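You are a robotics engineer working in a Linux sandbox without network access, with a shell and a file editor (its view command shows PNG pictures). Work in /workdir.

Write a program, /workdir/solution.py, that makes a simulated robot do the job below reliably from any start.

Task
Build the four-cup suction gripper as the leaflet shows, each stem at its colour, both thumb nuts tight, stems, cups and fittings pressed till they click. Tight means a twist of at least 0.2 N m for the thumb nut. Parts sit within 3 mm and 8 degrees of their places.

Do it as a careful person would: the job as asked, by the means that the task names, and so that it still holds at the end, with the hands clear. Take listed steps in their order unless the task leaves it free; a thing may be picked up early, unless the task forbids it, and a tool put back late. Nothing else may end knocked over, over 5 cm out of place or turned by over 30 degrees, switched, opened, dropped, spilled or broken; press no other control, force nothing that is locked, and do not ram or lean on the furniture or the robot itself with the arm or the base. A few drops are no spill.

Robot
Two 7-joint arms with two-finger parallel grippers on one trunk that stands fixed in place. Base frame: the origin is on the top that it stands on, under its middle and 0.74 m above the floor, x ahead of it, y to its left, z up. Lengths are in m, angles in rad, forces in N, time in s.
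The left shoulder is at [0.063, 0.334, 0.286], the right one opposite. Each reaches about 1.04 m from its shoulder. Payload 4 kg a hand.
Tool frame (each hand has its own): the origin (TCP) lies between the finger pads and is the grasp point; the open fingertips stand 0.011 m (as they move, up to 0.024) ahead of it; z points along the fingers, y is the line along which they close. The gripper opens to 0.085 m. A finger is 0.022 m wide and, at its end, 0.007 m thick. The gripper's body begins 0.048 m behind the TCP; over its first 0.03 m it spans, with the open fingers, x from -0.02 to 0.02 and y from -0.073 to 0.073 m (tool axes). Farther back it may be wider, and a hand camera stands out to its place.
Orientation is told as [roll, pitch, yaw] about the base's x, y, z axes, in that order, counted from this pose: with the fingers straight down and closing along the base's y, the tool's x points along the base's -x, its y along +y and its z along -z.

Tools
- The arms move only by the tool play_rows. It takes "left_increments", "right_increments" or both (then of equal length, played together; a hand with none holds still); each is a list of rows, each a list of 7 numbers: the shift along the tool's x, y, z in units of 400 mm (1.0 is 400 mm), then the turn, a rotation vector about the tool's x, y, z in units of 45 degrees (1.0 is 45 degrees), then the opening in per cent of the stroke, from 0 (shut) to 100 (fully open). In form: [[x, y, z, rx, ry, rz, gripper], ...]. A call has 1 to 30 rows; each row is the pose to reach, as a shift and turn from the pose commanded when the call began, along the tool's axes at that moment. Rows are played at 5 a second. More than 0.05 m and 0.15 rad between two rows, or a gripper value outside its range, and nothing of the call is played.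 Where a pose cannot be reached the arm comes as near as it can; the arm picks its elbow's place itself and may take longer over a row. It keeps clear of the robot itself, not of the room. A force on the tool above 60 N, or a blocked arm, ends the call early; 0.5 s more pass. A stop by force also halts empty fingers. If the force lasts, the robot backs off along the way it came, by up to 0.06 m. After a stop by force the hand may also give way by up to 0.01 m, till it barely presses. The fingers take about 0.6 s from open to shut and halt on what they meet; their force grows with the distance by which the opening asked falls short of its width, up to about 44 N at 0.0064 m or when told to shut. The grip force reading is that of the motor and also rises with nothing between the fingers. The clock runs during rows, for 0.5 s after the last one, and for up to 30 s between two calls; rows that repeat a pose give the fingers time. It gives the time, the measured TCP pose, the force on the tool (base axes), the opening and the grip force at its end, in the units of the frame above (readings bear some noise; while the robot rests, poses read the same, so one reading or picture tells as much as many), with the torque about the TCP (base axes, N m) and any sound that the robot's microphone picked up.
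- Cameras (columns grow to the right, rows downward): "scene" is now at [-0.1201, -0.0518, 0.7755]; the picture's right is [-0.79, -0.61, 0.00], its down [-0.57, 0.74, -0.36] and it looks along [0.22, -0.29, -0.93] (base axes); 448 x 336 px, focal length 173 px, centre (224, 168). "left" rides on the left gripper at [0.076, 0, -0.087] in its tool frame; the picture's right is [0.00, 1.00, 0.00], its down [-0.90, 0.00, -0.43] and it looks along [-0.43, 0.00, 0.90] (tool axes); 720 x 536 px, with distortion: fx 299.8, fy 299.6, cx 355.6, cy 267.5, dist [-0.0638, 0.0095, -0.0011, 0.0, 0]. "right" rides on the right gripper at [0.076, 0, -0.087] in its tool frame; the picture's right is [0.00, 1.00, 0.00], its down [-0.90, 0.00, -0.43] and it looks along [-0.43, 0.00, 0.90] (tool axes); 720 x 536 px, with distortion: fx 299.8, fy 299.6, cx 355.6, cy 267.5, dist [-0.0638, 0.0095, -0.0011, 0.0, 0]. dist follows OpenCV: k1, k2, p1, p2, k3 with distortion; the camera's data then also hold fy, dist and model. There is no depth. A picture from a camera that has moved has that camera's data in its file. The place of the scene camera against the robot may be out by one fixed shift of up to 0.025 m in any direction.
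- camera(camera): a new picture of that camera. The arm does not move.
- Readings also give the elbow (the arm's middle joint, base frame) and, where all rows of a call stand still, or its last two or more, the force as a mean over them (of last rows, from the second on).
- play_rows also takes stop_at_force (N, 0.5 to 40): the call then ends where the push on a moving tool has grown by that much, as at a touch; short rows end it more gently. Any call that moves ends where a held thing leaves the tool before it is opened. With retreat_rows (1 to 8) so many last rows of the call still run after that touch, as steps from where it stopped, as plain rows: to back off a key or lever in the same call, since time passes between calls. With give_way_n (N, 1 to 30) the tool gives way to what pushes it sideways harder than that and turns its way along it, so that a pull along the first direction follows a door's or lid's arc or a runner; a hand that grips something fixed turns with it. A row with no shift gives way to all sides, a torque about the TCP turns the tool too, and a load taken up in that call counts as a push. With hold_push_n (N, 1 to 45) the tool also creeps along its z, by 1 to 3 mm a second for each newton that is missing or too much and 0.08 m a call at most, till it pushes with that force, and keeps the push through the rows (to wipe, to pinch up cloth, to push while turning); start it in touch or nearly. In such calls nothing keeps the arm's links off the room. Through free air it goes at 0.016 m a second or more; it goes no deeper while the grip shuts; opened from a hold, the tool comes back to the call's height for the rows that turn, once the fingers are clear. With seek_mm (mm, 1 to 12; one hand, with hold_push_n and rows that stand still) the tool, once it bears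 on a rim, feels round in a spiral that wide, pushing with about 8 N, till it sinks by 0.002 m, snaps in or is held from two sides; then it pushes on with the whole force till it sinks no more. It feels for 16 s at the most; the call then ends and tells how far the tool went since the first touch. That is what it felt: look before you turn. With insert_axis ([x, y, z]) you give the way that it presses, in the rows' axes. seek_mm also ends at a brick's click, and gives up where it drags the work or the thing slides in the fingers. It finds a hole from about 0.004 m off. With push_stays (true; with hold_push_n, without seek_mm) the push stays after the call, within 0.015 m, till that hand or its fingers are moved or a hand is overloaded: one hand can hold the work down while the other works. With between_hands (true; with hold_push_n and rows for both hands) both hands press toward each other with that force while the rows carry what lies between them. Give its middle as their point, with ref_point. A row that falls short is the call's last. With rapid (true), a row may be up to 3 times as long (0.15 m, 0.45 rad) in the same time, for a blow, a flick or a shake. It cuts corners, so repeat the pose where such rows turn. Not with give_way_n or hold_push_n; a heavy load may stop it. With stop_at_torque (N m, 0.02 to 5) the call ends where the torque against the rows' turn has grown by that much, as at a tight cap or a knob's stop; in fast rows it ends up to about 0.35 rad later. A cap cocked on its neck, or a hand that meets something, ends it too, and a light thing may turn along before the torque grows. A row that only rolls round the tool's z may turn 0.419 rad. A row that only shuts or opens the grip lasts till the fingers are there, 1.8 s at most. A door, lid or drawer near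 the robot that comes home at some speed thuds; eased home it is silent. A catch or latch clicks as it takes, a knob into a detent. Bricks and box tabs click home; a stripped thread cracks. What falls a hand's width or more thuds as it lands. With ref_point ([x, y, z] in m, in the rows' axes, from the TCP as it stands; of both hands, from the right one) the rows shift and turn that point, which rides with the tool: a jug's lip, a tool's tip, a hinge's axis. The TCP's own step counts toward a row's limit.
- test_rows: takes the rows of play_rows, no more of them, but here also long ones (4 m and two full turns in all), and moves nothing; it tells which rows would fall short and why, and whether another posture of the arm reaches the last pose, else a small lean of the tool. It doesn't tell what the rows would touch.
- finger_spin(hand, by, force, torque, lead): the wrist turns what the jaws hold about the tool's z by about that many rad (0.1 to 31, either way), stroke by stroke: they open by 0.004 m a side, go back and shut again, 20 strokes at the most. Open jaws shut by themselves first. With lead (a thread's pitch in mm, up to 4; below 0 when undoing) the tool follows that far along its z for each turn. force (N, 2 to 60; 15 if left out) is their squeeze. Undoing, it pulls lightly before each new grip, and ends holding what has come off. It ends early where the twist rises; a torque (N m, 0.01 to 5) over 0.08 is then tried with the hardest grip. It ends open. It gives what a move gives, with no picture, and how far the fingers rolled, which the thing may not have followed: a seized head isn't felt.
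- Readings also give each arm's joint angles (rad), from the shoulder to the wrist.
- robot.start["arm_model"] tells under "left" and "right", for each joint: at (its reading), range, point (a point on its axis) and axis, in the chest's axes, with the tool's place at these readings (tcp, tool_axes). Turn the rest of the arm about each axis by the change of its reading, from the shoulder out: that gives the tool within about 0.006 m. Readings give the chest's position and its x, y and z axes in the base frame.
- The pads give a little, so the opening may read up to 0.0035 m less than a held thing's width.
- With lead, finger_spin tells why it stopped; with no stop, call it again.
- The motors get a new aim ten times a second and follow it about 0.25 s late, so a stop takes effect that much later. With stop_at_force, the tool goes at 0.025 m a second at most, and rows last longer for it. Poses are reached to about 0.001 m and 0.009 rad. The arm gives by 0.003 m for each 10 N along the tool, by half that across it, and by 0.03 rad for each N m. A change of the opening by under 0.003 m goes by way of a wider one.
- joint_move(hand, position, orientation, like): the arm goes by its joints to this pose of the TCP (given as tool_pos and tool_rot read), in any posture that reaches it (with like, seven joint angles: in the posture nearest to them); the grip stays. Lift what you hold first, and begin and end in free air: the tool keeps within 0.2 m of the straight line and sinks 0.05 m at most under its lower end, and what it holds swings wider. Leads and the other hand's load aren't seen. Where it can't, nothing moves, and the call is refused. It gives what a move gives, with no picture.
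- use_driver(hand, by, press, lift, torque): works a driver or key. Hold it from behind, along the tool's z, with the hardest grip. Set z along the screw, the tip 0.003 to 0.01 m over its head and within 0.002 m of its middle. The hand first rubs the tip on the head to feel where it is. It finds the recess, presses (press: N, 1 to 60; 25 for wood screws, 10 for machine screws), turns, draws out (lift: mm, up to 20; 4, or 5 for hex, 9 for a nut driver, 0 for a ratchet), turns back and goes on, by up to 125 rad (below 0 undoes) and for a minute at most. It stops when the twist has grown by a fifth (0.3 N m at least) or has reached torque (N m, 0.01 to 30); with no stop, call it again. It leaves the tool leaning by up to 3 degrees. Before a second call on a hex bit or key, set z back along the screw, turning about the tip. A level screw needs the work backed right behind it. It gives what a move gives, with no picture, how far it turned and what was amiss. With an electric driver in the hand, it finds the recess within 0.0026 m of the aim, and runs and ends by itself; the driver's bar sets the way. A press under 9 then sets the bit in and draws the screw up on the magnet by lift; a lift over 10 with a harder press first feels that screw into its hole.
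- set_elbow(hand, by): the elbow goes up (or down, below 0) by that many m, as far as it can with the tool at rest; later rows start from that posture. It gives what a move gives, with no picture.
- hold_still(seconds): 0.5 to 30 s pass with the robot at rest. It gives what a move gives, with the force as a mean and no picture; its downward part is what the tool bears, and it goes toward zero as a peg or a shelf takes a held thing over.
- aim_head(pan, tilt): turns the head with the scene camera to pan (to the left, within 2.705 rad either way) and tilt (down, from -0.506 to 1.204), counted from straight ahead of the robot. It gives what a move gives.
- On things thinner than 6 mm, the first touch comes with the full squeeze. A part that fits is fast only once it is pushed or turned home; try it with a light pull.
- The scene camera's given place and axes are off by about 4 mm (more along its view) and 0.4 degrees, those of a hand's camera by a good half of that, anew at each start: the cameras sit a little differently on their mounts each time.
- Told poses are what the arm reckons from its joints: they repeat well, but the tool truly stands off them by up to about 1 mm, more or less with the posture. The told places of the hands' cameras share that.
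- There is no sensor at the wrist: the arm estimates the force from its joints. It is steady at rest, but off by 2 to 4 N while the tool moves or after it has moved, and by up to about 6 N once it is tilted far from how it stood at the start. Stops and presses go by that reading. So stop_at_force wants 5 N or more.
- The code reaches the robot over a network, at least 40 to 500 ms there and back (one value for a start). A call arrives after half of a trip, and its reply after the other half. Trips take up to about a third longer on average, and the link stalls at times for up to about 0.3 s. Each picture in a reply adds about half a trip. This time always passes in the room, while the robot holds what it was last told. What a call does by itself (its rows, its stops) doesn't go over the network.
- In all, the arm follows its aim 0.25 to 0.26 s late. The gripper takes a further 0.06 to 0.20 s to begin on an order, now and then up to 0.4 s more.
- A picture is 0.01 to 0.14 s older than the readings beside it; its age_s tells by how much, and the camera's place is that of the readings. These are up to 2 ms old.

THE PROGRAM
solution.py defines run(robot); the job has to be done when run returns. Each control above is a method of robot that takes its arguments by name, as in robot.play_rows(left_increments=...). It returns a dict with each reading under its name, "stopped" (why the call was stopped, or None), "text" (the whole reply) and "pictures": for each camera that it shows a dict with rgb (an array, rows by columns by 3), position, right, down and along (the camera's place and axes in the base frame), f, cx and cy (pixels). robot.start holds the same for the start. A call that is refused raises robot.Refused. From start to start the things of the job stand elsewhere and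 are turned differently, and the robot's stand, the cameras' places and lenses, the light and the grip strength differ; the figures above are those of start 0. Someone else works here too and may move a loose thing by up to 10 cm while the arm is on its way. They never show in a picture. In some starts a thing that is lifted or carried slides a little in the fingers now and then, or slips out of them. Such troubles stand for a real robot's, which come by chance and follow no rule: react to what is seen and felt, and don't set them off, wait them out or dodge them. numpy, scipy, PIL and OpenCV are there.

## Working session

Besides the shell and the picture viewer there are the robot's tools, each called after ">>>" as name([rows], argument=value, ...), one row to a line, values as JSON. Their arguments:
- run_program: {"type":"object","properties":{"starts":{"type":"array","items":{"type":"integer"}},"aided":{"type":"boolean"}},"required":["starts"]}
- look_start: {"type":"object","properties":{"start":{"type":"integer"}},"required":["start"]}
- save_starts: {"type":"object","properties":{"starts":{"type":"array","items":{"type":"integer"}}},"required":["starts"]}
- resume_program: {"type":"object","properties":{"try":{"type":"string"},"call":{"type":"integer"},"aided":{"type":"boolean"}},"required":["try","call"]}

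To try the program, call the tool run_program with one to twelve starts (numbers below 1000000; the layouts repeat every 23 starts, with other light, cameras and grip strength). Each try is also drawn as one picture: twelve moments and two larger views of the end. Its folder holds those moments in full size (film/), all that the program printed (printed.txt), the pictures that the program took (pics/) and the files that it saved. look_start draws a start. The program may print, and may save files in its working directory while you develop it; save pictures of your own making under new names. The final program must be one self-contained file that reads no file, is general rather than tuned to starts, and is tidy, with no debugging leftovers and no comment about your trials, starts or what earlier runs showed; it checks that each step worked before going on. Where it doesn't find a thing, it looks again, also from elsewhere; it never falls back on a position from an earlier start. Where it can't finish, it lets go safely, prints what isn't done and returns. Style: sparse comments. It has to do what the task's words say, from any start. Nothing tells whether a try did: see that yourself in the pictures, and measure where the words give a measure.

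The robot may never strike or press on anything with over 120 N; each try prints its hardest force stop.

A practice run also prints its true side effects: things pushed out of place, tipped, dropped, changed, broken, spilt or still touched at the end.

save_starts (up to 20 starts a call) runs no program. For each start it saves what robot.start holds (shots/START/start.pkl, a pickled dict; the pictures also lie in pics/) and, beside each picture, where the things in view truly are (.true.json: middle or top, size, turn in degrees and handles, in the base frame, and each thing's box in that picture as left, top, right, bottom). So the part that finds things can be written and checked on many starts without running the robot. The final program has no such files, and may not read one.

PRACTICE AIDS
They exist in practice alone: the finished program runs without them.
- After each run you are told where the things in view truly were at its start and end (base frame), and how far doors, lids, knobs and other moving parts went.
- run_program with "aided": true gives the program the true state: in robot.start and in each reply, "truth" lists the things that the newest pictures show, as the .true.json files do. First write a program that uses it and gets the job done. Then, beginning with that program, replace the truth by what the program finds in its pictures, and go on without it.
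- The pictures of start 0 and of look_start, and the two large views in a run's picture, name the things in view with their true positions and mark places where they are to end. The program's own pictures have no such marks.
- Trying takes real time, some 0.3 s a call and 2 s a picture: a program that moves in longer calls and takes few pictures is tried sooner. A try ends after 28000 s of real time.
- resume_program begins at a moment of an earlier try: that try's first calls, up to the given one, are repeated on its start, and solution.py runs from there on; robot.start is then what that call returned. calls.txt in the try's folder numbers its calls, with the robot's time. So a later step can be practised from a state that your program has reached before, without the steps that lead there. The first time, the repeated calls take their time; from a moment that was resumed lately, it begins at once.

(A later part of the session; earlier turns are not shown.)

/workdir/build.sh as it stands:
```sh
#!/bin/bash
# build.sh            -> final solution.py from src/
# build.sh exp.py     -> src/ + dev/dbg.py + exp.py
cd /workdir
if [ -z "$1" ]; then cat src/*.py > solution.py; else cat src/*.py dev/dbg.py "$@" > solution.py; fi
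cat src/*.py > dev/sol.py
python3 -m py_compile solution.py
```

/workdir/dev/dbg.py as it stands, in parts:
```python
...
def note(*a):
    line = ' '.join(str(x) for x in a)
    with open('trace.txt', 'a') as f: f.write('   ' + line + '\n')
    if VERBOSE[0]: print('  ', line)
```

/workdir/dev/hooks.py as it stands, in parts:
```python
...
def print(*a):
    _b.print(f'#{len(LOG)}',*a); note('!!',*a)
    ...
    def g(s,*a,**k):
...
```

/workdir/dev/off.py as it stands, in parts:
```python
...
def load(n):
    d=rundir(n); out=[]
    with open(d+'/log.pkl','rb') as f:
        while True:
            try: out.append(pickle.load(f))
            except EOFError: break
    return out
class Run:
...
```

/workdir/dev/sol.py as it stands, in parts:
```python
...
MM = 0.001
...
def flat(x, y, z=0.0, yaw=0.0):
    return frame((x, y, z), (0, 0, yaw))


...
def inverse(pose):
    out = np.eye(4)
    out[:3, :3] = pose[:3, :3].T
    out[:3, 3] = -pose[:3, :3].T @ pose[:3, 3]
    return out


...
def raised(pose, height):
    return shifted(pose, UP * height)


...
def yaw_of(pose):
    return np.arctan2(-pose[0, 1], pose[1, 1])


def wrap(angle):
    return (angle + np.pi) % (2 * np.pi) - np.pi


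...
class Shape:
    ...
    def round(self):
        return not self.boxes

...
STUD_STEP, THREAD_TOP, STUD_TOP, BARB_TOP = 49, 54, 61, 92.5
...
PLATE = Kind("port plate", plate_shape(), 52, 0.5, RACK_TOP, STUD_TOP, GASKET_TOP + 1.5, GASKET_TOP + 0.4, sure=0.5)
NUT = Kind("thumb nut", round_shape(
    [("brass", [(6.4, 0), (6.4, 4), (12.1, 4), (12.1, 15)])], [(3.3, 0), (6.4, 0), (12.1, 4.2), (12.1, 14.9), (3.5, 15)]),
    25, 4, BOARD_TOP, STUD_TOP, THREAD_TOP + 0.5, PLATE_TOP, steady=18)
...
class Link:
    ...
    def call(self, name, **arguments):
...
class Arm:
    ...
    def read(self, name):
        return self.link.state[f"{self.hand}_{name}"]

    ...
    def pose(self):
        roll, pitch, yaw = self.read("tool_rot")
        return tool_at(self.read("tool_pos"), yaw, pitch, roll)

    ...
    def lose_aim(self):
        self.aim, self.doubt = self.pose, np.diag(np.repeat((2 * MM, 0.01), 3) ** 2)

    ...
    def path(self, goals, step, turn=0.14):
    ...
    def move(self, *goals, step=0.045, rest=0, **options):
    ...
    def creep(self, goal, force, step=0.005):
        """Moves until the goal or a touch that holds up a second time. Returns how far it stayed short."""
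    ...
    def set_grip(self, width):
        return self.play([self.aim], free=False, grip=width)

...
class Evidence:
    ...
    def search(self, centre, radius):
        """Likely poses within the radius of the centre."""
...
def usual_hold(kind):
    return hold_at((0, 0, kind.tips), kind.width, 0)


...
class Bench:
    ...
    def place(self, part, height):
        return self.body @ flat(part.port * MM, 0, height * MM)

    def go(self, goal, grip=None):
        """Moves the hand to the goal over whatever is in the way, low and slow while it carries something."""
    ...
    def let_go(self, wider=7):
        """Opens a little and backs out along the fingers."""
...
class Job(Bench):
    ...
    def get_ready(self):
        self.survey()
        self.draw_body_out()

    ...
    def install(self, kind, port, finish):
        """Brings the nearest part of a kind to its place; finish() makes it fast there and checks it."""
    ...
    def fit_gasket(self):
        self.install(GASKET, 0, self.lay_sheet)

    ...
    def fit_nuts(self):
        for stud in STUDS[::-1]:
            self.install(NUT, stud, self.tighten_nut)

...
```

```bash
cd /workdir && cat > /tmp/n.py <<'EOF'
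import sys,re
import numpy as np
for st in sys.argv[2:]:
    out=''
    for l in open(f'/workdir/runs/{int(sys.argv[1]):03d}_start{st}/trace.txt'):
        if '======== thumb' in l or '!!' in l and 'nut' in l: out+='\n  '
        if 'stop_at_torque' in l or 'finger_spin' in l:
            yaw=float(re.search(r' r\[[^,]*,[^,]*,([^\]]*)\]',l).group(1)); g=re.search(r' g([\d.]+)',l).group(1)
            turn=(4.7-yaw+1.14)%(2*np.pi)-1.14
            s=re.search(r"stopped': 'row (\d+): (\w+)",l)
            mode='R' if 'rapid' in l else 'H' if 'hold_push' in l else 'N' if "torque': 0.4" in l else 's'
            out+=' '+mode+(f'{turn:.1f}{"" if s.group(2)=="torque" else s.group(2)}' if s else '')
    print(st,'g',g,out)
EOF
python3 /tmp/n.py 23 41 42 43 44 45 46 47 48 49 50 51 52; for s in 43 44 45 50 41; do tail -7 runs/023_start$s/trace.txt | head -4 | cut -c1-200| sed -E 's/ T\[[^]]*\]//; s/, /,/g'; done
```

```text
41 g 24.6 
   H R R R0.7 s R R R R R R s s2.8 s0.4 N
   H R R R R R R R R R s s s0.5 s0.6 N
42 g 29.2 
   H R R R R R R R R R s s3.1 s1.0 N
   H R R R R R R R R R s s s0.3 s s0.5 s s s s0.5 s2.4 N
43 g 31.5 
   H1.3 s R R R R R R R0.8 s0.8 s s1.4 s s0.1 N
   H0.3 s1.5 s s R R R R1.1 s1.0 s s R0.3 s R s s1.6 s0.5 N0.6
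44 g 34.2 
   H R R R R R R R R R s s s0.2 s0.9 N
   H R R R R R R R R R s s s0.6 s s2.0 s s0.1 s s2.2 s0.0 N0.8
45 g 35.7 
   H R R R R R R R R R s s s0.2 s0.2 N0.3
   H R R R0.3 s R R R R R R s s2.5 s0.6 N
46 g 39.0 
   H R R R R R R R R R s s s0.2 s s s0.3 s0.6 N
   H R0.5 s R R R R R R R R s s s0.0 s s s s0.1 s0.2 N0.1
47 g 30.8 
   H R R R R R R R R R s s s0.5 s s s0.5 s s s0.5 s s s1.3 s s
   H0.7 s s2.2 s1.9 N0.4
   H R R R R R R R R R s s s0.9 s2.8 N
48 g 31.7 
   H R R R R R R R R R s s s0.3 s0.2 N
   H R R0.5 s R R R R R R R s s3.0 s3.1 N
49 g 23.8 
   H0.6 s R R R3.1 s2.9 s0.2 s1.6 N
   H0.4 s R R R R R R R R R s0.4 s s s0.2 s s1.3 s s0.4 s s s0.0 s s0.1
   H0.0 s s s0.0 s1.0 N
50 g 27.4 
   H R R1.1 s R R R R R R R s s2.1 s s3.1 s3.0 N
   H R R R R R R R R R s s s s1.8 s s s0.1 s s s s s0.0 s0.1 N0.1
51 g 35.1 
   H R R R R R R R R R3.3 s0.8 N
   H R R1.3 s R R0.8 s R R R2.6 s R s s0.8 s s0.5 s0.5 N
52 g 21.8 
   H R R R R R R R R R s s3.1 s s s s1.7 s s s1.8 s1.3 N
   H R R R R R R R R R s s s0.5 s0.6 N
#496 1001.0 r   p[313.2,-211.0,162.4] r[-0.001,0.002,3.14] F[1.1,-0.7,-2.0] o0.0212 g0.1 
#497 1003.8 r   p[366.9,-307.1,57.5] r[-0.004,-0.602,3.142] F[1.6,1.0,0.0] o0.085 g0.0 
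#498 1005.9 r  {'stop_at_force': 8} p[361.2,-307.3,27.7] r[-0.003,-0.6,3.142] F[0.0,-0.5,1.0] o0.085 g0.1 
#499 1009.2 r  {'stop_at_force': 30} p[320.7,-310.7,29.2] r[0.001,-0.588,3.07] F[0.0,0.9,1.1] o0.085 g0.1 {'stopped': 'row 13: force'}
#505 944.4 r   p[319.6,-212.3,162.5] r[0.0,0.0,3.14] F[1.1,0.9,-1.9] o0.0208 g0.1 
#506 947.0 r   p[371.6,-309.4,56.7] r[0.0,-0.602,3.122] F[3.4,0.1,1.7] o0.0852 g0.1 
#507 949.0 r  {'stop_at_force': 8} p[365.3,-308.9,27.6] r[0.0,-0.6,3.122] F[2.6,0.2,0.1] o0.0852 g0.1 
#508 953.0 r  {'stop_at_force': 30} p[301.5,-309.1,28.4] r[0.005,-0.59,3.126] F[5.4,-0.1,-0.3] o0.0852 g0.0 {'stopped': 'row 17: force'}
#482 1055.7 r   p[314.7,-212.6,162.7] r[0.0,0.0,-3.14] F[1.6,-1.7,-1.5] o0.0212 g0.0 
#483 1058.6 r   p[368.9,-308.4,57.8] r[-0.002,-0.601,-3.14] F[1.1,-1.8,0.2] o0.0848 g0.0 
#484 1060.9 r  {'stop_at_force': 8} p[363.3,-309.3,27.5] r[-0.002,-0.599,-3.14] F[1.2,-1.0,-1.6] o0.0848 g0.1 
#485 1064.8 r  {'stop_at_force': 30} p[311.7,-302.3,30.2] r[-0.005,-0.576,-3.046] F[1.0,0.1,-1.3] o0.0848 g0.0 {'stopped': 'row 15: force'}
#528 1191.7 r   p[319.8,-214.0,162.8] r[-0.003,0.0,3.14] F[1.4,1.9,0.6] o0.0213 g0.0 
#529 1194.7 r   p[372.5,-311.8,57.8] r[0.0,-0.6,3.126] F[1.6,1.9,-0.3] o0.0847 g0.1 
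#530 1197.0 r  {'stop_at_force': 8} p[366.8,-311.2,27.4] r[-0.002,-0.6,3.126] F[0.6,0.9,0.1] o0.0847 g0.0 
#531 1199.7 r  {'stop_at_force': 30} p[342.8,-310.7,28.7] r[0.0,-0.588,-3.136] F[1.3,0.7,-0.3] o0.0847 g0.0 {'stopped': 'row 9: force'}
#478 995.7 r   p[312.1,-206.4,162.5] r[0.0,0.0,-3.138] F[0.0,0.5,-1.8] o0.0211 g0.0 
#479 998.5 r   p[365.2,-302.7,57.4] r[0.001,-0.6,3.137] F[-1.6,1.2,-2.6] o0.0853 g0.1 
#480 1000.7 r  {'stop_at_force': 8} p[359.2,-302.8,27.3] r[0.001,-0.6,3.137] F[-0.8,1.0,-2.4] o0.0853 g0.0 
#481 1005.7 r  {'stop_at_force': 30} p[270.6,-296.7,30.0] r[-0.004,-0.579,-3.046] F[15.9,1.9,2.8] o0.0865 g1.3 
```

```bash
cd /workdir && cat /tmp/k.py; cat dev/dbg.py; cat > /tmp/n2.py <<'EOF'
import sys,pickle,numpy as np
sys.path.insert(0,'/workdir/dev')
from off import *
R=Run((int(sys.argv[1]),int(sys.argv[2])))
tr={int(l.split()[0][1:]):l for l in open(f'/workdir/runs/{int(sys.argv[1]):03d}_start{sys.argv[2]}/trace.txt') if l[0]=='#'}
first=True
for k,l in tr.items():
    if 'stop_at_torque' in l and 'rapid' not in l:
        e=R.log[k-1]
        if first: print({a:b for a,b in e.items() if a not in('truth','pictures','args')}); first=False
        print(k,'N' if "torque': 0.4" in l else ' ',e['stopped'],e['right_torque'][2],R.log[k-2]['right_torque'][2],[{a:b for a,b in t.items() if a in('middle','turn','turned')} for t in e.get('truth',[]) if t['name']=='thumb nut' and t['middle'][2]>.05][-1:])
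EOF
python3 /tmp/n2.py 23 46 | cut -c1-1800
```

```text
import sys; sys.path.insert(0,'/workdir/dev')
from off import *
np.set_printoptions(precision=1,linewidth=200)
run,s=map(int,sys.argv[1:3]); name=sys.argv[3]; L=load((run,s))
for n in [k for a in sys.argv[4:] for k in (range(int(a.split('-')[0]),int(a.split('-')[-1])+1))]:
    r=L[n-1]
    if 'right_tool_pos' not in r: continue
    a=r['right_tool_rot']; T=tool_at(r['right_tool_pos'],a[2],a[1],a[0]); c=[t for t in r.get('truth',[]) if name in t['name']]
    line=f"#{n} tcp{T[:3,3]*1000} lean {180-tilt_of(T)/DEG:.0f} F{r['right_ft_force']} o{r['right_opening']*1000:.1f} {r.get('heard') or ''} {r['stopped'] or ''}"
    if c:
        t=min(c,key=lambda t:norm(t['centre']-T[:3,3])); line+=f" | c{np.array(t['centre'])*1000} tilt {t.get('tilt',0)} z{[round(z*1000) for z in t['foot_top_z']]} inhand{apply(inverse(T),t['centre'])*1000}"
    print(line)

# ---- development only
import pickle as _pk, os as _os
np.set_printoptions(precision=4, suppress=True, linewidth=170)
_call = Link.call
LOG = []
VERBOSE = [True]
def _logged(self, name, **a):
    r = _call(self, name, **a)
    n = len(LOG) + 1
    h = a.get('hand') or a.get('camera') or ('left' if 'left_increments' in a else 'right')
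    rec = {k: v for k, v in r.items() if k != 'pictures'}
    rec.update(n=n, name=name, args=a, hand=h)
    if name == 'camera':
        pic = dict(r['pictures'][h]); _os.makedirs('my', exist_ok=True)
        cv2.imwrite(f'my/{n:04d}.png', np.asarray(pic.pop('rgb'))[..., ::-1], [cv2.IMWRITE_PNG_COMPRESSION, 1])
        rec['pic'] = pic; rec['state'] = {k: v for k, v in self.state.items() if k not in ('pictures', 'truth')}
    LOG.append(rec)
    with open('log.pkl', 'ab') as f: _pk.dump(rec, f)
    if 'clock' in r:
        extra = {k: v for k, v in r.items() if not k.startswith(('left_', 'right_', 'chest', 'left joints', 'right joints', 'head')) and k not in ('text', 'truth', 'pictures', 'clock') and not k.startswith('stopped in') and v is not None}
        if extra.get('stopped'): extra['stopped'] = extra['stopped'].replace('stopped in ', '').replace(' (right hand)', '').replace('the force on the tool changed by as much as was asked', 'force').replace('the torque grew by the amount asked', 'torque').split('; the commanded pose')[0]
        opt = {k: v for k, v in a.items() if 'increments' not in k and k != 'hand'}
        line = f"#{n} {r['clock']} {h[0]} {'' if name == 'play_rows' else name} {opt or ''} p{[round(1000 * v, 1) for v in r[h + '_tool_pos']]} r{r[h + '_tool_rot']} F{r[h + '_ft_force']} T{r[h + '_torque']} o{r[h + '_opening']} g{r[h + '_grip_force']} {extra or ''}"
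    else:
        line = f"#{n} {name} {h} {r['text'] if name != 'camera' else ''}"
    with open('trace.txt', 'a') as f: f.write(line + '\n')
    if VERBOSE[0]: print(line)
    return r
Link.call = _logged
def truth(link, name):
    for r in reversed([link.robot.start] + LOG):
        t = [t for t in r.get('truth', []) if t['name'] == name]
        if t: return t
    return []
def tpose(t): return flat(t['centre'][0], t['centre'][1], t['foot_top_z'][0], t['yaw'] * DEG)
def note(*a):
    line = ' '.join(str(x) for x in a)
    with open('trace.txt', 'a') as f: f.write('   ' + line + '\n')
    if VERBOSE[0]: print('  ', line)

{'stopped': None, 'text': "clock: 326.1\nleft_tool_pos: [0.4499, 0.4003, 0.2803]\nleft_tool_rot: [0.0, -0.002, 1.569]\nleft_ft_force: [0.0, -1.1, 0.1]\nleft_torque: [0.24, -0.07, -0.06]\nleft_opening: 0.0848\nleft_grip_force: 0.1\nleft_joint angles: [0.183, 0.246, 0.463, 1.684, -0.113, 1.237, 1.876]\nleft_elbow: [0.1652, 0.3169, 0.6932]\nright_tool_pos: [0.315, -0.2459, 0.0815]\nright_tool_rot: [0.0, -0.002, 1.424]\nright_ft_force: [-2.3, -2.7, 5.2]\nright_torque: [0.21, -0.17, -0.11]\nright_opening: 0.0256\nright_grip_force: 38.8\nright_joint angles: [1.196, 0.628, 1.257, 2.416, -0.951, 0.761, -0.93]\nright_elbow: [0.1618, -0.099, 0.622]\nright joints allow a turn about the tool's z of: [2.443, -6.283]\nchest position: [0.0, -0.0001, 0.2858]\nchest axes: [[1.0, 0.0, 0.0], [0.0, 1.0, 0.0], [0.0, 0.0, 1.0]]", 'clock': 326.1, 'left_tool_pos': [0.4499, 0.4003, 0.2803], 'left_tool_rot': [0.0, -0.002, 1.569], 'left_ft_force': [0.0, -1.1, 0.1], 'left_torque': [0.24, -0.07, -0.06], 'left_opening': 0.0848, 'left_grip_force': 0.1, 'left_joint angles': [0.183, 0.246, 0.463, 1.684, -0.113, 1.237, 1.876], 'left_elbow': [0.1652, 0.3169, 0.6932], 'right_tool_pos':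 [0.315, -0.2459, 0.0815], 'right_tool_rot': [0.0, -0.002, 1.424], 'right_ft_force': [-2.3, -2.7, 5.2], 'right_torque': [0.21, -0.17, -0.11], 'right_opening': 0.0256, 'right_grip_force': 38.8, 'right_joint angles': [1.196, 0.628, 1.257, 2.416, -0.951, 0.761, -0.93], 'right_elbow': [0.1618, -0.099, 0.622], "right joints allow a turn about the tool's z of": [2.443, -6.283], 'chest position': [0.0, -0.0001, 0.2858], 'chest axes': [[1.0, 0.0, 0.0], [0.0, 1.0, 0.0], [0.0, 0.0, 1.0]], 'n': 149, 'name': 'play_rows', 'hand': 'right'}Traceback (most recent call last):
  File "/tmp/n2.py", line 11, in <module>
    print(k,'N' if "torque': 0.4" in l else ' ',e['stopped'],e['right_torque'][2],R.log[k-2]['right_torque'][2],[{a:b for a,b in t.items() if a in('middle','turn','turned')} for t in e.get('truth',[]) if t['name']=='thumb nut' and t['middle'][2]>.05][-1:])
                                                                                                                                                                                                                                       ~^^^^^^^^^^
KeyError: 'middle'
```

```bash
cd /workdir && cat > /tmp/n2.py <<'EOF'
import sys,pickle,numpy as np
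sys.path.insert(0,'/workdir/dev')
from off import *
L=load((int(sys.argv[1]),int(sys.argv[2])))
first=True
for e in L:
    a=e['args']
    if 'stop_at_torque' in a and 'rapid' not in a:
        ts=[t for t in e.get('truth',[]) if t['name']=='thumb nut' and abs(t['centre'][1]-e['right_tool_pos'][1])<.02]
        if first and ts: print(ts[0]); first=False
        print(e['n'],a['stop_at_torque'],bool(e['stopped']),'yaw',e['right_tool_rot'][2],'T',L[e['n']-2]['right_torque'][2],e['right_torque'][2],'o',e['right_opening'],[(t['centre'][2],t.get('yaw')) for t in ts])
EOF
python3 /tmp/n2.py 23 46 | cut -c1-400
```

```text
{'name': 'thumb nut', 'centre': [0.315, -0.246, 0.061], 'size': [0.026, 0.024, 0.015], 'yaw': 100.0, 'tilt': 0, 'foot_top_z': [0.054, 0.069]}
149 0.25 False yaw 1.424 T -0.03 -0.11 o 0.0256 [(0.061, 100.0)]
189 0.25 False yaw 1.419 T -0.23 -0.17 o 0.0244 [(0.056, 81.0)]
193 0.25 False yaw 1.428 T -0.02 0.06 o 0.0244 [(0.056, -97.0)]
197 0.25 True yaw -1.805 T -0.09 -0.45 o 0.0244 [(0.056, -104.0)]
201 0.25 False yaw 1.414 T -0.21 -0.09 o 0.0252 [(0.056, -108.0)]
205 0.25 False yaw 1.421 T -0.13 -0.09 o 0.0252 [(0.056, -109.0)]
209 0.25 True yaw -1.878 T -0.24 -0.42 o 0.0244 [(0.056, -109.0)]
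213 0.25 True yaw -2.215 T -0.22 -0.28 o 0.0256 [(0.056, -109.0)]
217 0.4 False yaw -2.88 T 0.08 0.0 o 0.0256 [(0.056, -109.0)]
239 0.25 False yaw 1.417 T -0.12 -0.05 o 0.0244 [(0.061, 82.0)]
247 0.25 False yaw 1.417 T -0.11 -0.18 o 0.0244 [(0.061, -134.0)]
283 0.25 False yaw 1.416 T -0.28 -0.22 o 0.0244 [(0.056, 43.0)]
287 0.25 False yaw 1.428 T -0.14 0.16 o 0.0252 [(0.056, -125.0)]
291 0.25 True yaw -1.61 T -0.01 -0.14 o 0.0248 [(0.056, -126.0)]
295 0.25 False yaw 1.431 T 0.11 0.12 o 0.0252 [(0.056, -127.0)]
299 0.25 False yaw 1.431 T -0.37 0.27 o 0.0248 [(0.056, -128.0)]
303 0.25 False yaw 1.435 T -0.21 0.11 o 0.0248 [(0.056, -129.0)]
307 0.25 True yaw -1.708 T -0.24 -0.07 o 0.0248 [(0.056, -130.0)]
311 0.25 True yaw -1.824 T -0.25 -0.2 o 0.0252 [(0.056, -130.0)]
315 0.4 True yaw -1.696 T -0.15 -0.18 o 0.0248 [(0.056, -130.0)]
```

```bash
cd /workdir && grep -h finger_spin runs/*/trace.txt | cut -c1-520 | sed -E 's/, /,/g' | tail -5; cat > dev/x_nut.py <<'EOF'

def _nut(arm):
    ts=[t for t in arm.link.state.get('truth',[]) if t['name']=='thumb nut' and abs(t['centre'][1]-arm.pose[1,3])<.02]
    return [(t['foot_top_z'][0],t['yaw']) for t in ts]
def tighten(self, part):
    arm, opened = self.arm, (NUT.width + 9) * MM
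    def tool(foot, yaw): return flat(*self.place(part, foot)[:3, 3], yaw) @ inverse(usual_hold(NUT).pose)
    def spin(by, tq, **k):
        t=arm.link.state['clock']
        r=arm.link.call('finger_spin',hand='right',by=by,torque=tq,lead=1,**k); arm.lose_aim(); arm.grip=arm.opening
        note('X spin',by,tq,k,round(r['clock']-t),_nut(arm),{a:b for a,b in r.items() if not a.startswith(('left','right_','chest','right j')) and a not in ('text','truth','pictures','clock')})
    def profile(grip):
        arm.set_grip(opened); arm.move(tool(48,3.9)); arm.move(tool(48,3.7),rest=2); arm.set_grip(grip); out=[]
        for k in range(1,16):
            arm.move(tool(48,3.7-.05*k),rest=1,free=False); r=arm.link.call('hold_still',seconds=1.5)
            out.append(f"{r['right_torque'][2]:.2f}/{1000*wrap(yaw_of(arm.pose)-3.7+.05*k):.0f}/{arm.opening*1e4-240:.0f}")
        note('X profile',grip,arm.read('grip_force'),_nut(arm),' '.join(out)); arm.set_grip(opened)
    self.let_go(10)
    self.go(tool(STUD_TOP + 25, 3.7), opened); arm.creep(tool(54,3.7), 8)
    if part.port>0:
        for _ in range(5): spin(12,0.3)
    else:
        for _ in range(3): spin(31,0.25,force=30)
    profile(opened); profile(0)
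    if part.port<0:
        for tq in (0.3,0.4,0.6,1.0): spin(2,tq)
    self.let_go(); arm.move(raised(arm.aim,.05))
Job.tighten_nut=tighten
def run(robot):
    try:
        job=Job(robot); job.get_ready(); job.fit_gasket(); job.install(PLATE,0,job.lay_sheet); job.fit_nuts()
    except Exception: print(_tb.format_exc())
EOF
./build.sh dev/hooks.py dev/x_nut.py
```

```text
#27 202.5 r finger_spin {'by': 25,'lead': 1.0,'torque': 0.3} p[313.3,-366.7,85.2] r[0.024,0.0,1.583] F[0.6,-0.7,0.0] o0.0 g25.5 {'stopped': 'the jaws are shut,and hold nothing','fingers rolled': 0.0,'strokes': 0}
#29 205.1 r finger_spin {'by': 25,'lead': 1.0,'torque': 0.3} p[313.3,-366.7,85.2] r[0.024,0.0,1.583] F[0.3,-1.7,0.2] o0.0 g25.3 {'stopped': 'the jaws are shut,and hold nothing','fingers rolled': 0.0,'strokes': 0}
#3 227.6 r finger_spin {'by': 20,'lead': 1.0,'torque': 0.3} p[316.7,-373.6,80.1] r[0.011,-0.001,-1.213] F[-0.8,0.7,-0.1] T[-0.18,0.08,-0.1] o0.038 g0.0 {'fingers rolled': 16.93,'strokes': 6}
#5 299.8 r finger_spin {'by': 20,'lead': 1.0,'torque': 0.3} p[316.5,-373.3,78.4] r[0.002,-0.005,-1.21] F[-1.6,0.7,0.2] T[-0.27,-0.11,-0.12] o0.0384 g0.1 {'fingers rolled': 15.708,'strokes': 6}
#7 327.2 r finger_spin {'by': 20,'lead': 1.0,'torque': 0.3} p[315.8,-372.7,78.1] r[0.0,-0.004,-0.71] F[-1.8,-0.9,-0.7] T[0.05,-0.06,-0.12] o0.0376 g0.1 {'stopped': 'the twist at the wrist rose to the torque asked for','fingers rolled': 2.67,'strokes': 3}
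```

>>> run_program(starts=[43,46,49,52], aided=true)

```text
start 43: the program ran to its end; ended at 921 s after 268 calls; force stops 0; side effects: none; picture: runs/024_start43/film.png
truly, at the start (base frame, m): gripper body middle [0.197, -0.295, 0.03], turned 81.0 degrees; filter plug middle [0.208, -0.722, 0.015], turned -96.0 degrees; filter plug middle [0.254, -0.697, 0.015], turned -96.0 degrees; filter plug middle [0.27, -0.548, 0.015], turned -96.0 degrees; filter plug middle [0.231, -0.513, 0.015], turned -96.0 degrees; gasket middle [0.169, -0.612, 0.022], turned 84.0 degrees; port plate middle [0.087, -0.603, 0.025], turned 84.0 degrees; thumb nut middle [0.217, -0.647, 0.016], turned -96.0 degrees; thumb nut middle [0.224, -0.588, 0.016], turned -96.0 degrees; hose coupler middle [0.267, -0.07, 0.031], turned 90.0 degrees; bellows cup middle [0.194, -0.09, 0.025], turned -90.0 degrees; bellows cup middle [0.194, -0.03, 0.025], turned -90.0 degrees; bellows cup middle [0.194, 0.03, 0.025], turned -90.0 degrees; bellows cup middle [0.194, 0.09, 0.025], turned -90.0 degrees; parts board middle [0.175, -0.613, 0.01], turned 84.0 degrees
truly, at the end (base frame, m): gripper body middle [0.303, -0.302, 0.03], turned 91.0 degrees; filter plug middle [0.27, -0.548, 0.015], turned -96.0 degrees; filter plug middle [0.231, -0.513, 0.015], turned -96.0 degrees; port plate middle [0.302, -0.302, 0.043], turned 91.0 degrees; thumb nut middle [0.304, -0.366, 0.056], turned -166.0 degrees; thumb nut middle [0.301, -0.238, 0.056], turned -116.0 degrees; bellows cup middle [0.194, -0.09, 0.025], turned -90.0 degrees; bellows cup middle [0.194, -0.03, 0.025], turned -90.0 degrees; bellows cup middle [0.194, 0.03, 0.025], turned -90.0 degrees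; bellows cup middle [0.194, 0.09, 0.025], turned -90.0 degrees; parts board middle [0.175, -0.613, 0.01], turned 84.0 degrees; parts board middle [0.202, 0.0, 0.01], turned 90.0 degrees; leaflet middle [-0.145, -0.326, 0.133], turned 92.0 degrees

start 46: the program ran to its end; ended at 927 s after 257 calls; force stops 0; side effects: none; picture: runs/024_start46/film.png
truly, at the start (base frame, m): gripper body middle [0.189, -0.304, 0.03], turned 86.0 degrees; filter plug middle [0.247, -0.725, 0.015], turned -90.0 degrees; filter plug middle [0.29, -0.695, 0.015], turned -90.0 degrees; filter plug middle [0.29, -0.545, 0.015], turned -90.0 degrees; filter plug middle [0.247, -0.515, 0.015], turned -90.0 degrees; gasket middle [0.196, -0.62, 0.022], turned 90.0 degrees; port plate middle [0.114, -0.62, 0.025], turned 90.0 degrees; thumb nut middle [0.248, -0.65, 0.016], turned -90.0 degrees; thumb nut middle [0.248, -0.59, 0.016], turned -90.0 degrees; hose coupler middle [0.264, -0.074, 0.031], turned 86.0 degrees; vacuum sensor middle [0.268, -0.004, 0.029], turned 86.0 degrees; brass silencer middle [0.273, 0.066, 0.033], turned 86.0 degrees; red cup stem middle [0.126, 0.035, 0.038], turned 86.0 degrees; yellow cup stem middle [0.118, -0.084, 0.038], turned 86.0 degrees; green cup stem middle [0.13, 0.095, 0.038], turned 86.0 degrees; blue cup stem middle [0.122, -0.024, 0.038], turned 86.0 degrees
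truly, at the end (base frame, m): gripper body middle [0.307, -0.313, 0.03], turned 86.0 degrees; filter plug middle [0.247, -0.725, 0.015], turned -90.0 degrees; filter plug middle [0.29, -0.695, 0.015], turned -90.0 degrees; filter plug middle [0.29, -0.545, 0.015], turned -90.0 degrees; filter plug middle [0.247, -0.515, 0.015], turned -90.0 degrees; gasket middle [0.307, -0.314, 0.037], turned 86.0 degrees; port plate middle [0.307, -0.314, 0.043], turned 86.0 degrees; thumb nut middle [0.302, -0.377, 0.056], turned -129.0 degrees; thumb nut middle [0.311, -0.249, 0.056], turned -125.0 degrees; hose coupler middle [0.264, -0.074, 0.031], turned 86.0 degrees; vacuum sensor middle [0.268, -0.004, 0.029], turned 86.0 degrees; brass silencer middle [0.273, 0.066, 0.033], turned 86.0 degrees; red cup stem middle [0.126, 0.035, 0.038], turned 86.0 degrees; blue cup stem middle [0.122, -0.024, 0.038], turned 86.0 degrees; parts board middle [0.202, -0.62, 0.01], turned 90.0 degrees; parts board middle [0.204, 0.0, 0.01], turned 86.0 degrees

start 49: the program ran to its end; ended at 999 s after 264 calls; force stops 0; side effects: none; picture: runs/024_start49/film.png
truly, at the start (base frame, m): gripper body middle [0.218, -0.291, 0.03], turned 93.0 degrees; filter plug middle [0.238, -0.722, 0.015], turned -93.0 degrees; filter plug middle [0.283, -0.694, 0.015], turned -93.0 degrees; filter plug middle [0.29, -0.544, 0.015], turned -93.0 degrees; filter plug middle [0.248, -0.512, 0.015], turned -93.0 degrees; gasket middle [0.192, -0.615, 0.022], turned 87.0 degrees; port plate middle [0.111, -0.611, 0.025], turned 87.0 degrees; thumb nut middle [0.243, -0.647, 0.016], turned -93.0 degrees; thumb nut middle [0.246, -0.587, 0.016], turned -93.0 degrees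; hose coupler middle [0.267, -0.07, 0.031], turned 90.0 degrees; vacuum sensor middle [0.267, 0.0, 0.029], turned 90.0 degrees; brass silencer middle [0.267, 0.07, 0.033], turned 90.0 degrees; red cup stem middle [0.122, 0.03, 0.038], turned 90.0 degrees; yellow cup stem middle [0.122, -0.09, 0.038], turned 90.0 degrees; green cup stem middle [0.122, 0.09, 0.038], turned 90.0 degrees; blue cup stem middle [0.122, -0.03, 0.038], turned 90.0 degrees
truly, at the end (base frame, m): gripper body middle [0.308, -0.305, 0.03], turned 87.0 degrees; filter plug middle [0.238, -0.722, 0.015], turned -93.0 degrees; filter plug middle [0.283, -0.694, 0.015], turned -93.0 degrees; filter plug middle [0.29, -0.544, 0.015], turned -93.0 degrees; filter plug middle [0.248, -0.512, 0.015], turned -93.0 degrees; gasket middle [0.309, -0.304, 0.037], turned 87.0 degrees; port plate middle [0.309, -0.304, 0.043], turned 87.0 degrees; thumb nut middle [0.304, -0.369, 0.056], turned -121.0 degrees; thumb nut middle [0.312, -0.241, 0.056], turned -123.0 degrees; hose coupler middle [0.267, -0.07, 0.031], turned 90.0 degrees; vacuum sensor middle [0.267, 0.0, 0.029], turned 90.0 degrees; brass silencer middle [0.267, 0.07, 0.033], turned 90.0 degrees; red cup stem middle [0.122, 0.03, 0.038], turned 90.0 degrees; yellow cup stem middle [0.122, -0.09, 0.038], turned 90.0 degrees; green cup stem middle [0.122, 0.09, 0.038], turned 90.0 degrees; blue cup stem middle [0.122, -0.03, 0.038], turned 90.0 degrees

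start 52: the program ran to its end; ended at 972 s after 279 calls; force stops 0; side effects: none; picture: runs/024_start52/film.png
truly, at the start (base frame, m): gripper body middle [0.216, -0.317, 0.03], turned 71.0 degrees; filter plug middle [0.247, -0.725, 0.015], turned -90.0 degrees; filter plug middle [0.29, -0.695, 0.015], turned -90.0 degrees; filter plug middle [0.29, -0.545, 0.015], turned -90.0 degrees; filter plug middle [0.247, -0.515, 0.015], turned -90.0 degrees; gasket middle [0.196, -0.62, 0.022], turned 90.0 degrees; port plate middle [0.114, -0.62, 0.025], turned 90.0 degrees; thumb nut middle [0.248, -0.65, 0.016], turned -90.0 degrees; thumb nut middle [0.248, -0.59, 0.016], turned -90.0 degrees; hose coupler middle [0.274, -0.081, 0.031], turned 90.0 degrees; vacuum sensor middle [0.274, -0.011, 0.029], turned 90.0 degrees; brass silencer middle [0.273, 0.059, 0.033], turned 90.0 degrees; red cup stem middle [0.129, 0.018, 0.038], turned 90.0 degrees; yellow cup stem middle [0.129, -0.102, 0.038], turned 90.0 degrees; green cup stem middle [0.128, 0.078, 0.038], turned 90.0 degrees; blue cup stem middle [0.129, -0.042, 0.038], turned 90.0 degrees
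truly, at the end (base frame, m): gripper body middle [0.303, -0.321, 0.03], turned 82.0 degrees; filter plug middle [0.247, -0.725, 0.015], turned -90.0 degrees; filter plug middle [0.29, -0.695, 0.015], turned -90.0 degrees; filter plug middle [0.29, -0.545, 0.015], turned -90.0 degrees; filter plug middle [0.247, -0.515, 0.015], turned -90.0 degrees; gasket middle [0.304, -0.321, 0.037], turned 82.0 degrees; port plate middle [0.303, -0.322, 0.043], turned 82.0 degrees; thumb nut middle [0.294, -0.385, 0.056], turned -124.0 degrees; thumb nut middle [0.313, -0.258, 0.056], turned -88.0 degrees; vacuum sensor middle [0.274, -0.011, 0.029], turned 90.0 degrees; brass silencer middle [0.273, 0.059, 0.033], turned 90.0 degrees; red cup stem middle [0.129, 0.018, 0.038], turned 90.0 degrees; yellow cup stem middle [0.129, -0.102, 0.038], turned 90.0 degrees; green cup stem middle [0.128, 0.078, 0.038], turned 90.0 degrees; blue cup stem middle [0.129, -0.042, 0.038], turned 90.0 degrees; bellows cup middle [0.201, -0.041, 0.025], turned -90.0 degrees
#86 thumb nut: it slipped out of the fingers; trying again
```

```bash
cd /workdir; for s in 43 46 49 52; do echo == $s; grep '^   X' runs/024_start$s/trace.txt | tr -d "'" | sed 's/stopped: None//; s/the twist at the wrist/TW/' | cut -c1-260; done
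```

```text
== 43
   X spin 12 0.3 {} 49 [(0.053, -53.0)] {, head pan, tilt: [-0.714, 1.016], fingers rolled: 12.008, strokes: 5}
   X spin 12 0.3 {} 59 [(0.051, -12.0)] {, head pan, tilt: [-0.714, 1.016], fingers rolled: 12.008, strokes: 6}
   X spin 12 0.3 {} 59 [(0.049, 21.0)] {, head pan, tilt: [-0.714, 1.016], fingers rolled: 12.008, strokes: 6}
   X spin 12 0.3 {} 24 [(0.048, -110.0)] {stopped: TW rose to the torque asked for, head pan, tilt: [-0.714, 1.016], fingers rolled: 1.972, strokes: 4}
   X spin 12 0.3 {} 13 [(0.048, -115.0)] {stopped: TW rose to the torque asked for, head pan, tilt: [-0.714, 1.016], fingers rolled: 0.384, strokes: 2}
   X profile 0.034 4.1 [(0.048, -115.0)] 0.13/1298/95 0.17/1339/95 0.25/1380/95 0.24/1422/95 0.20/1472/95 0.24/1513/95 0.23/1554/95 0.27/1595/98 0.29/1637/98 0.33/1686/98 0.24/1730/106 0.26/1773/109 0.28/1816/109 0.31/1861/109 0.35/1904/113
   X profile 0 24.8 [] 0.23/1182/8 0.13/1225/8 0.21/1269/8 0.09/1313/8 0.14/1355/8 0.13/1400/8 0.16/1437/-240 0.21/1483/-240 0.20/1521/-240 0.25/1562/-240 0.18/1612/-240 0.16/1653/-240 0.15/1694/-240 0.15/1735/-240 0.15/1777/-240
   X spin 31 0.25 {force: 30} 66 [(0.052, -13.0)] {, head pan, tilt: [-0.714, 1.016], fingers rolled: 17.453, strokes: 6}
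   X spin 31 0.25 {force: 30} 60 [(0.05, -12.0)] {, head pan, tilt: [-0.714, 1.016], fingers rolled: 12.566, strokes: 5}
   X spin 31 0.25 {force: 30} 55 [(0.048, -163.0)] {stopped: TW rose to the torque asked for, head pan, tilt: [-0.714, 1.016], fingers rolled: 9.233, strokes: 5}
   X profile 0.034 3.3 [(0.048, -163.0)] 0.23/715/95 0.16/756/95 0.24/798/95 0.30/841/95 0.32/891/95 0.28/931/98 0.23/971/106 0.18/1023/106 0.21/1063/106 0.23/1104/106 0.15/1147/109 0.10/1188/109 0.13/1238/109 -0.04/1271/106 -0.05/1321/109
   X profile 0 24.8 [(0.048, -166.0)] 0.19/604/5 0.10/646/5 0.15/686/1 0.13/730/-2 0.22/771/-2 0.34/821/-10 0.37/862/-13 0.27/912/-17 0.25/955/-17 0.10/996/-240 0.03/1046/-240 0.17/1085/-240 0.15/1135/-240 0.16/1174/-240 0.22/1226/-240
   X spin 2 0.3 {} 1 [(0.048, -166.0)] {stopped: the jaws are shut, and hold nothing, head pan, tilt: [-0.714, 1.016], fingers rolled: 0.0, strokes: 0}
   X spin 2 0.4 {} 1 [(0.048, -166.0)] {stopped: the jaws are shut, and hold nothing, head pan, tilt: [-0.714, 1.016], fingers rolled: 0.0, strokes: 0}
   X spin 2 0.6 {} 1 [(0.048, -166.0)] {stopped: the jaws are shut, and hold nothing, head pan, tilt: [-0.714, 1.016], fingers rolled: 0.0, strokes: 0}
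   X spin 2 1.0 {} 1 [(0.048, -166.0)] {stopped: the jaws are shut, and hold nothing, head pan, tilt: [-0.714, 1.016], fingers rolled: 0.0, strokes: 0}
== 46
   X spin 12 0.3 {} 48 [(0.053, -45.0)] {, fingers rolled: 12.008, strokes: 5}
   X spin 12 0.3 {} 59 [(0.051, -11.0)] {, fingers rolled: 12.008, strokes: 6}
   X spin 12 0.3 {} 58 [(0.049, 22.0)] {, fingers rolled: 12.008, strokes: 6}
   X spin 12 0.3 {} 16 [(0.048, -109.0)] {stopped: TW rose to the torque asked for, fingers rolled: 1.972, strokes: 3}
   X spin 12 0.3 {} 15 [(0.048, -120.0)] {stopped: TW rose to the torque asked for, fingers rolled: 0.908, strokes: 2}
   X profile 0.034 0.1 [(0.048, -120.0)] -0.05/3/103 -0.04/4/103 -0.07/5/103 -0.20/-2/103 -0.25/4/103 -0.14/-4/103 -0.07/-3/103 -0.06/3/103 -0.04/-2/103 -0.15/4/103 -0.20/-2/103 -0.27/3/103 -0.32/-3/103 -0.28/0/103 -0.23/1/103
   X profile 0 38.9 [(0.048, -122.0)] -0.32/-6/8 -0.09/-3/4 0.04/3/4 0.11/4/8 -0.11/6/8 -0.10/8/12 0.09/6/12 0.08/3/16 -0.22/3/16 -0.01/4/16 -0.06/2/16 -0.20/-2/12 -0.08/-1/12 -0.21/-1/8 -0.19/0/4
   X spin 31 0.25 {force: 30} 66 [(0.052, 1.0)] {, fingers rolled: 17.453, strokes: 6}
   X spin 31 0.25 {force: 30} 60 [(0.05, 3.0)] {, fingers rolled: 12.566, strokes: 5}
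   X spin 31 0.25 {force: 30} 54 [(0.048, -118.0)] {stopped: TW rose to the torque asked for, fingers rolled: 8.674, strokes: 5}
   X profile 0.034 2.8 [(0.048, -118.0)] -0.08/748/103 -0.16/789/103 -0.23/833/103 -0.22/876/103 -0.22/926/103 -0.20/967/103 -0.17/1008/103 -0.13/1049/103 -0.11/1091/103 -0.10/1140/103 -0.13/1181/108 -0.11/1223/108 -0.09/1264/108 -0.10/1307/108 -0.09/1358/112
   X profile 0 38.7 [(0.048, -121.0)] -0.05/630/8 -0.11/673/8 -0.15/713/8 -0.17/761/4 -0.09/802/4 -0.23/852/4 -0.15/892/4 -0.11/940/4 -0.08/983/4 -0.15/1023/4 -0.09/1066/4 -0.19/1107/4 -0.13/1157/4 -0.13/1198/4 -0.10/1246/4
   X spin 2 0.3 {} 24 [(0.048, -125.0)] {stopped: TW rose to the torque asked for, fingers rolled: 0.209, strokes: 2}
   X spin 2 0.4 {} 12 [(0.048, -128.0)] {stopped: TW rose to the torque asked for, fingers rolled: 0.017, strokes: 2}
   X spin 2 0.6 {} 17 [(0.048, -129.0)] {, fingers rolled: 2.007, strokes: 2}
   X spin 2 1.0 {} 22 [(0.048, -129.0)] {, fingers rolled: 2.007, strokes: 2}
== 49
   X spin 12 0.3 {} 49 [(0.053, -50.0)] {, fingers rolled: 12.008, strokes: 5}
   X spin 12 0.3 {} 58 [(0.051, -11.0)] {, fingers rolled: 12.008, strokes: 6}
   X spin 12 0.3 {} 58 [(0.049, 22.0)] {, fingers rolled: 12.008, strokes: 6}
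   X spin 12 0.3 {} 36 [(0.048, -116.0)] {stopped: TW rose to the torque asked for, fingers rolled: 3.438, strokes: 6}
   X spin 12 0.3 {} 48 [(0.048, -118.0)] {stopped: TW rose to the torque asked for, fingers rolled: 4.398, strokes: 5}
   X profile 0.034 0.0 [(0.048, -118.0)] 0.27/-3/99 0.18/0/99 0.09/2/99 0.16/1/99 0.29/-1/99 0.28/1/99 0.35/1/99 0.24/2/99 0.34/3/99 0.29/-3/99 0.21/2/99 0.21/1/99 0.09/-3/99 0.23/-3/99 0.20/3/99
   X profile 0 23.7 [(0.048, -119.0)] 0.34/-5/9 0.47/0/4 0.40/-2/4 0.30/6/9 0.23/0/12 0.36/2/12 0.13/4/12 0.15/2/15 0.29/-1/15 0.28/-1/15 0.36/0/12 0.20/-4/12 0.20/1/9 0.36/-1/9 0.38/1/4
   X spin 31 0.25 {force: 30} 66 [(0.052, 4.0)] {, fingers rolled: 17.453, strokes: 6}
   X spin 31 0.25 {force: 30} 59 [(0.05, 4.0)] {, fingers rolled: 12.566, strokes: 5}
   X spin 31 0.25 {force: 30} 54 [(0.048, -115.0)] {stopped: TW rose to the torque asked for, fingers rolled: 8.343, strokes: 5}
   X profile 0.034 3.9 [(0.048, -115.0)] 0.42/786/96 0.43/836/96 0.36/878/96 0.28/919/96 0.32/960/96 0.33/1010/96 0.21/1052/96 0.20/1093/99 0.12/1134/99 0.16/1177/104 0.17/1227/104 0.19/1269/104 0.11/1312/107 0.09/1354/107 0.11/1396/113
   X profile 0 23.5 [(0.048, -118.0)] 0.08/675/9 0.10/725/9 0.07/765/9 0.15/804/9 0.13/848/9 0.07/896/9 0.13/939/9 -0.01/980/4 0.03/1025/4 -0.05/1068/4 -0.16/1112/4 -0.07/1156/4 -0.08/1206/4 -0.01/1245/4 0.06/1287/4
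   X spin 2 0.3 {} 27 [(0.048, -119.0)] {stopped: TW rose to the torque asked for, fingers rolled: 0.681, strokes: 2}
   X spin 2 0.4 {} 17 [(0.048, -119.0)] {, fingers rolled: 2.007, strokes: 2}
   X spin 2 0.6 {} 23 [(0.048, -120.0)] {, fingers rolled: 2.007, strokes: 2}
   X spin 2 1.0 {} 21 [(0.048, -121.0)] {, fingers rolled: 2.007, strokes: 3}
== 52
   X spin 12 0.3 {} 49 [(0.053, -21.0)] {, fingers rolled: 12.008, strokes: 5}
   X spin 12 0.3 {} 59 [(0.051, 14.0)] {, fingers rolled: 12.008, strokes: 6}
   X spin 12 0.3 {} 58 [(0.049, 56.0)] {, fingers rolled: 12.008, strokes: 6}
   X spin 12 0.3 {} 48 [(0.048, -74.0)] {stopped: TW rose to the torque asked for, fingers rolled: 4.154, strokes: 7}
   X spin 12 0.3 {} 62 [(0.048, -83.0)] {stopped: TW rose to the torque asked for, fingers rolled: 10.158, strokes: 7}
   X profile 0.034 0.0 [(0.048, -83.0)] 0.02/-1/104 0.06/-1/104 0.10/2/104 0.04/3/104 0.07/0/104 0.04/1/104 0.07/2/104 0.15/-1/104 0.13/5/104 0.12/6/104 0.11/5/104 0.11/3/104 0.01/4/104 0.11/4/104 0.03/3/104
   X profile 0 21.8 [(0.048, -84.0)] 0.05/-4/9 0.06/0/3 0.27/1/3 0.33/6/9 0.20/4/13 0.08/1/13 0.09/3/13 0.16/3/16 0.03/5/16 0.01/3/16 -0.05/0/16 0.00/0/13 0.00/4/13 -0.14/-3/9 0.14/5/3
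   X spin 31 0.25 {force: 30} 66 [(0.052, -8.0)] {, fingers rolled: 17.453, strokes: 6}
   X spin 31 0.25 {force: 30} 59 [(0.05, 4.0)] {, fingers rolled: 12.566, strokes: 5}
   X spin 31 0.25 {force: 30} 54 [(0.048, -120.0)] {stopped: TW rose to the torque asked for, fingers rolled: 8.674, strokes: 5}
   X profile 0.034 2.9 [(0.048, -120.0)] 0.10/669/100 0.11/711/100 0.10/752/100 0.13/793/100 0.09/835/100 0.15/876/100 0.15/917/104 0.17/958/108 0.16/1008/108 0.15/1050/108 0.12/1091/108 0.12/1132/112 0.09/1174/112 0.10/1224/112 0.06/1269/112
   X profile 0 21.9 [(0.048, -124.0)] 0.11/543/3 0.10/593/3 0.04/636/3 0.01/675/3 -0.09/722/3 -0.07/765/3 0.08/815/3 0.20/856/3 0.07/904/3 0.08/948/3 0.11/998/3 0.08/1037/3 0.11/1078/3 0.10/1128/3 0.17/1171/3
   X spin 2 0.3 {} 1 [(0.048, -124.0)] {stopped: the wrist has no room to roll, fingers rolled: 0.0, strokes: 0}
   X spin 2 0.4 {} 1 [(0.048, -124.0)] {stopped: the wrist has no room to roll, fingers rolled: 0.0, strokes: 0}
   X spin 2 0.6 {} 1 [(0.048, -124.0)] {stopped: the wrist has no room to roll, fingers rolled: 0.0, strokes: 0}
   X spin 2 1.0 {} 1 [(0.048, -124.0)] {stopped: the wrist has no room to roll, fingers rolled: 0.0, strokes: 0}
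```

```bash
cd /workdir && cat > /tmp/n3.py <<'EOF'
import sys,pickle,numpy as np
sys.path.insert(0,'/workdir/dev')
from off import *
for st in sys.argv[2:]:
  L=load((int(sys.argv[1]),int(st))); out=''; last=None; body=None
  for e in L:
    a=e['args']
    for t in e.get('truth',[]):
        if t['name'] in('gripper body',): body=t['yaw']
    if 'stop_at_torque' in a or e['name']=='finger_spin':
        ts=[t for t in e.get('truth',[]) if t['name']=='thumb nut' and abs(t['centre'][1]-e['right_tool_pos'][1])<.02]
        side=e['right_tool_pos'][1]>-.31
        if side!=last:
            t0=[t for k in (2,3,4) for t in L[e['n']-k].get('truth',[]) if t['name']=='thumb nut' and abs(t['centre'][1]-e['right_tool_pos'][1])<.02]
            out+=f'\n   start {[round(t["yaw"]-body) for t in t0]} body {body:.0f}:'; last=side; b0=body
        if ts and ts[0]['foot_top_z'][0]<.0485: out+=f" {(ts[0]['yaw']-body)%360-360:.0f}{'*' if e['stopped'] else ''}({body-b0:.0f})"
  print(st,out)
EOF
python3 /tmp/n3.py 24 43 46 49 52; python3 /tmp/n3.py 23 41 42 44 46 47 50 52
```

```text
43 
   start [-178, -178, -178] body 91: -201*(0) -206*(0)
   start [-185, -185, -185] body 93: -256*(0) -257*(-2) -257*(-2) -257*(-2) -257*(-2)
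46 
   start [-176, -176, -176] body 90: -199*(0) -210*(0)
   start [-177, -177, -177] body 90: -208*(0) -211*(-4) -214*(-4) -215(-4) -215(-4)
49 
   start [-177, -177, -177] body 90: -206*(0) -208*(0)
   start [-174, -174, -174] body 90: -205*(0) -206*(-3) -206(-3) -207(-3) -208(-3)
52 
   start [-141, -141, -141] body 86: -160*(0) -169*(0)
   start [-177, -177, -177] body 86: -206*(0) -206*(-4) -206*(-4) -206*(-4) -206*(-4)
41 
   start [-175, -175, -175] body 90: -195*(0) -203*(0) -204(0)
   start [-179, -179, -179] body 90: -189(-1) -208*(-1) -209*(-1) -211(-1)
42 
   start [-165, -165, -165] body 90: -180*(0) -197*(0) -198(0)
   start [-175, -174, -174] body 90: -189(0) -196*(0) -205(0) -206*(0) -207(0) -207(0) -208(0) -209*(0) -209*(0) -210(0)
44 
   start [-163, -163, -163] body 90: -187(0) -192*(0) -195*(0) -194(-1)
   start [-179, -178, -178] body 89: -189(0) -211*(0) -215(0) -215*(0) -217(0) -217*(0) -218(0) -219*(0) -218*(0) -219*(0)
46 
   start [-162, -162, -162] body 90: -187(0) -194*(0) -198(0) -199(0) -199*(0) -199*(0) -199(0)
   start [-180, -178, -178] body 90: -215(0) -216*(0) -217(0) -218(0) -219(0) -220*(0) -220*(0) -220*(0)
47 
   start [-173, -172, -172] body 90: -188(0) -204*(0) -205(0) -207(0) -207*(0) -208(0) -209(0) -209*(0) -210(0) -211(0) -211*(0) -212(0) -213(0) -213*(0) -214(0) -214*(0) -215*(0) -215*(0)
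   start [-181, -179, -179] body 90: -196(0) -228*(0) -231*(0) -231(0)
50 
   start [-164, -164, -164] body 90: -194*(0) -195(0) -196*(0) -196*(0) -197(0)
   start [-176, -176, -176] body 90: -190(0) -210(0) -211*(0) -212(0) -213(0) -213*(0) -214(0) -215(0) -216(0) -217(0) -217*(0) -217*(0) -217*(0)
52 
   start [-170, -170, -170] body 86: -178*(0) -199(0) -199(0) -200(0) -200*(0) -201(0) -202(0) -202*(0) -202*(0) -203(0)
   start [-177, -177, -177] body 86: -192(0) -204*(0) -207*(0) -208(0)
```

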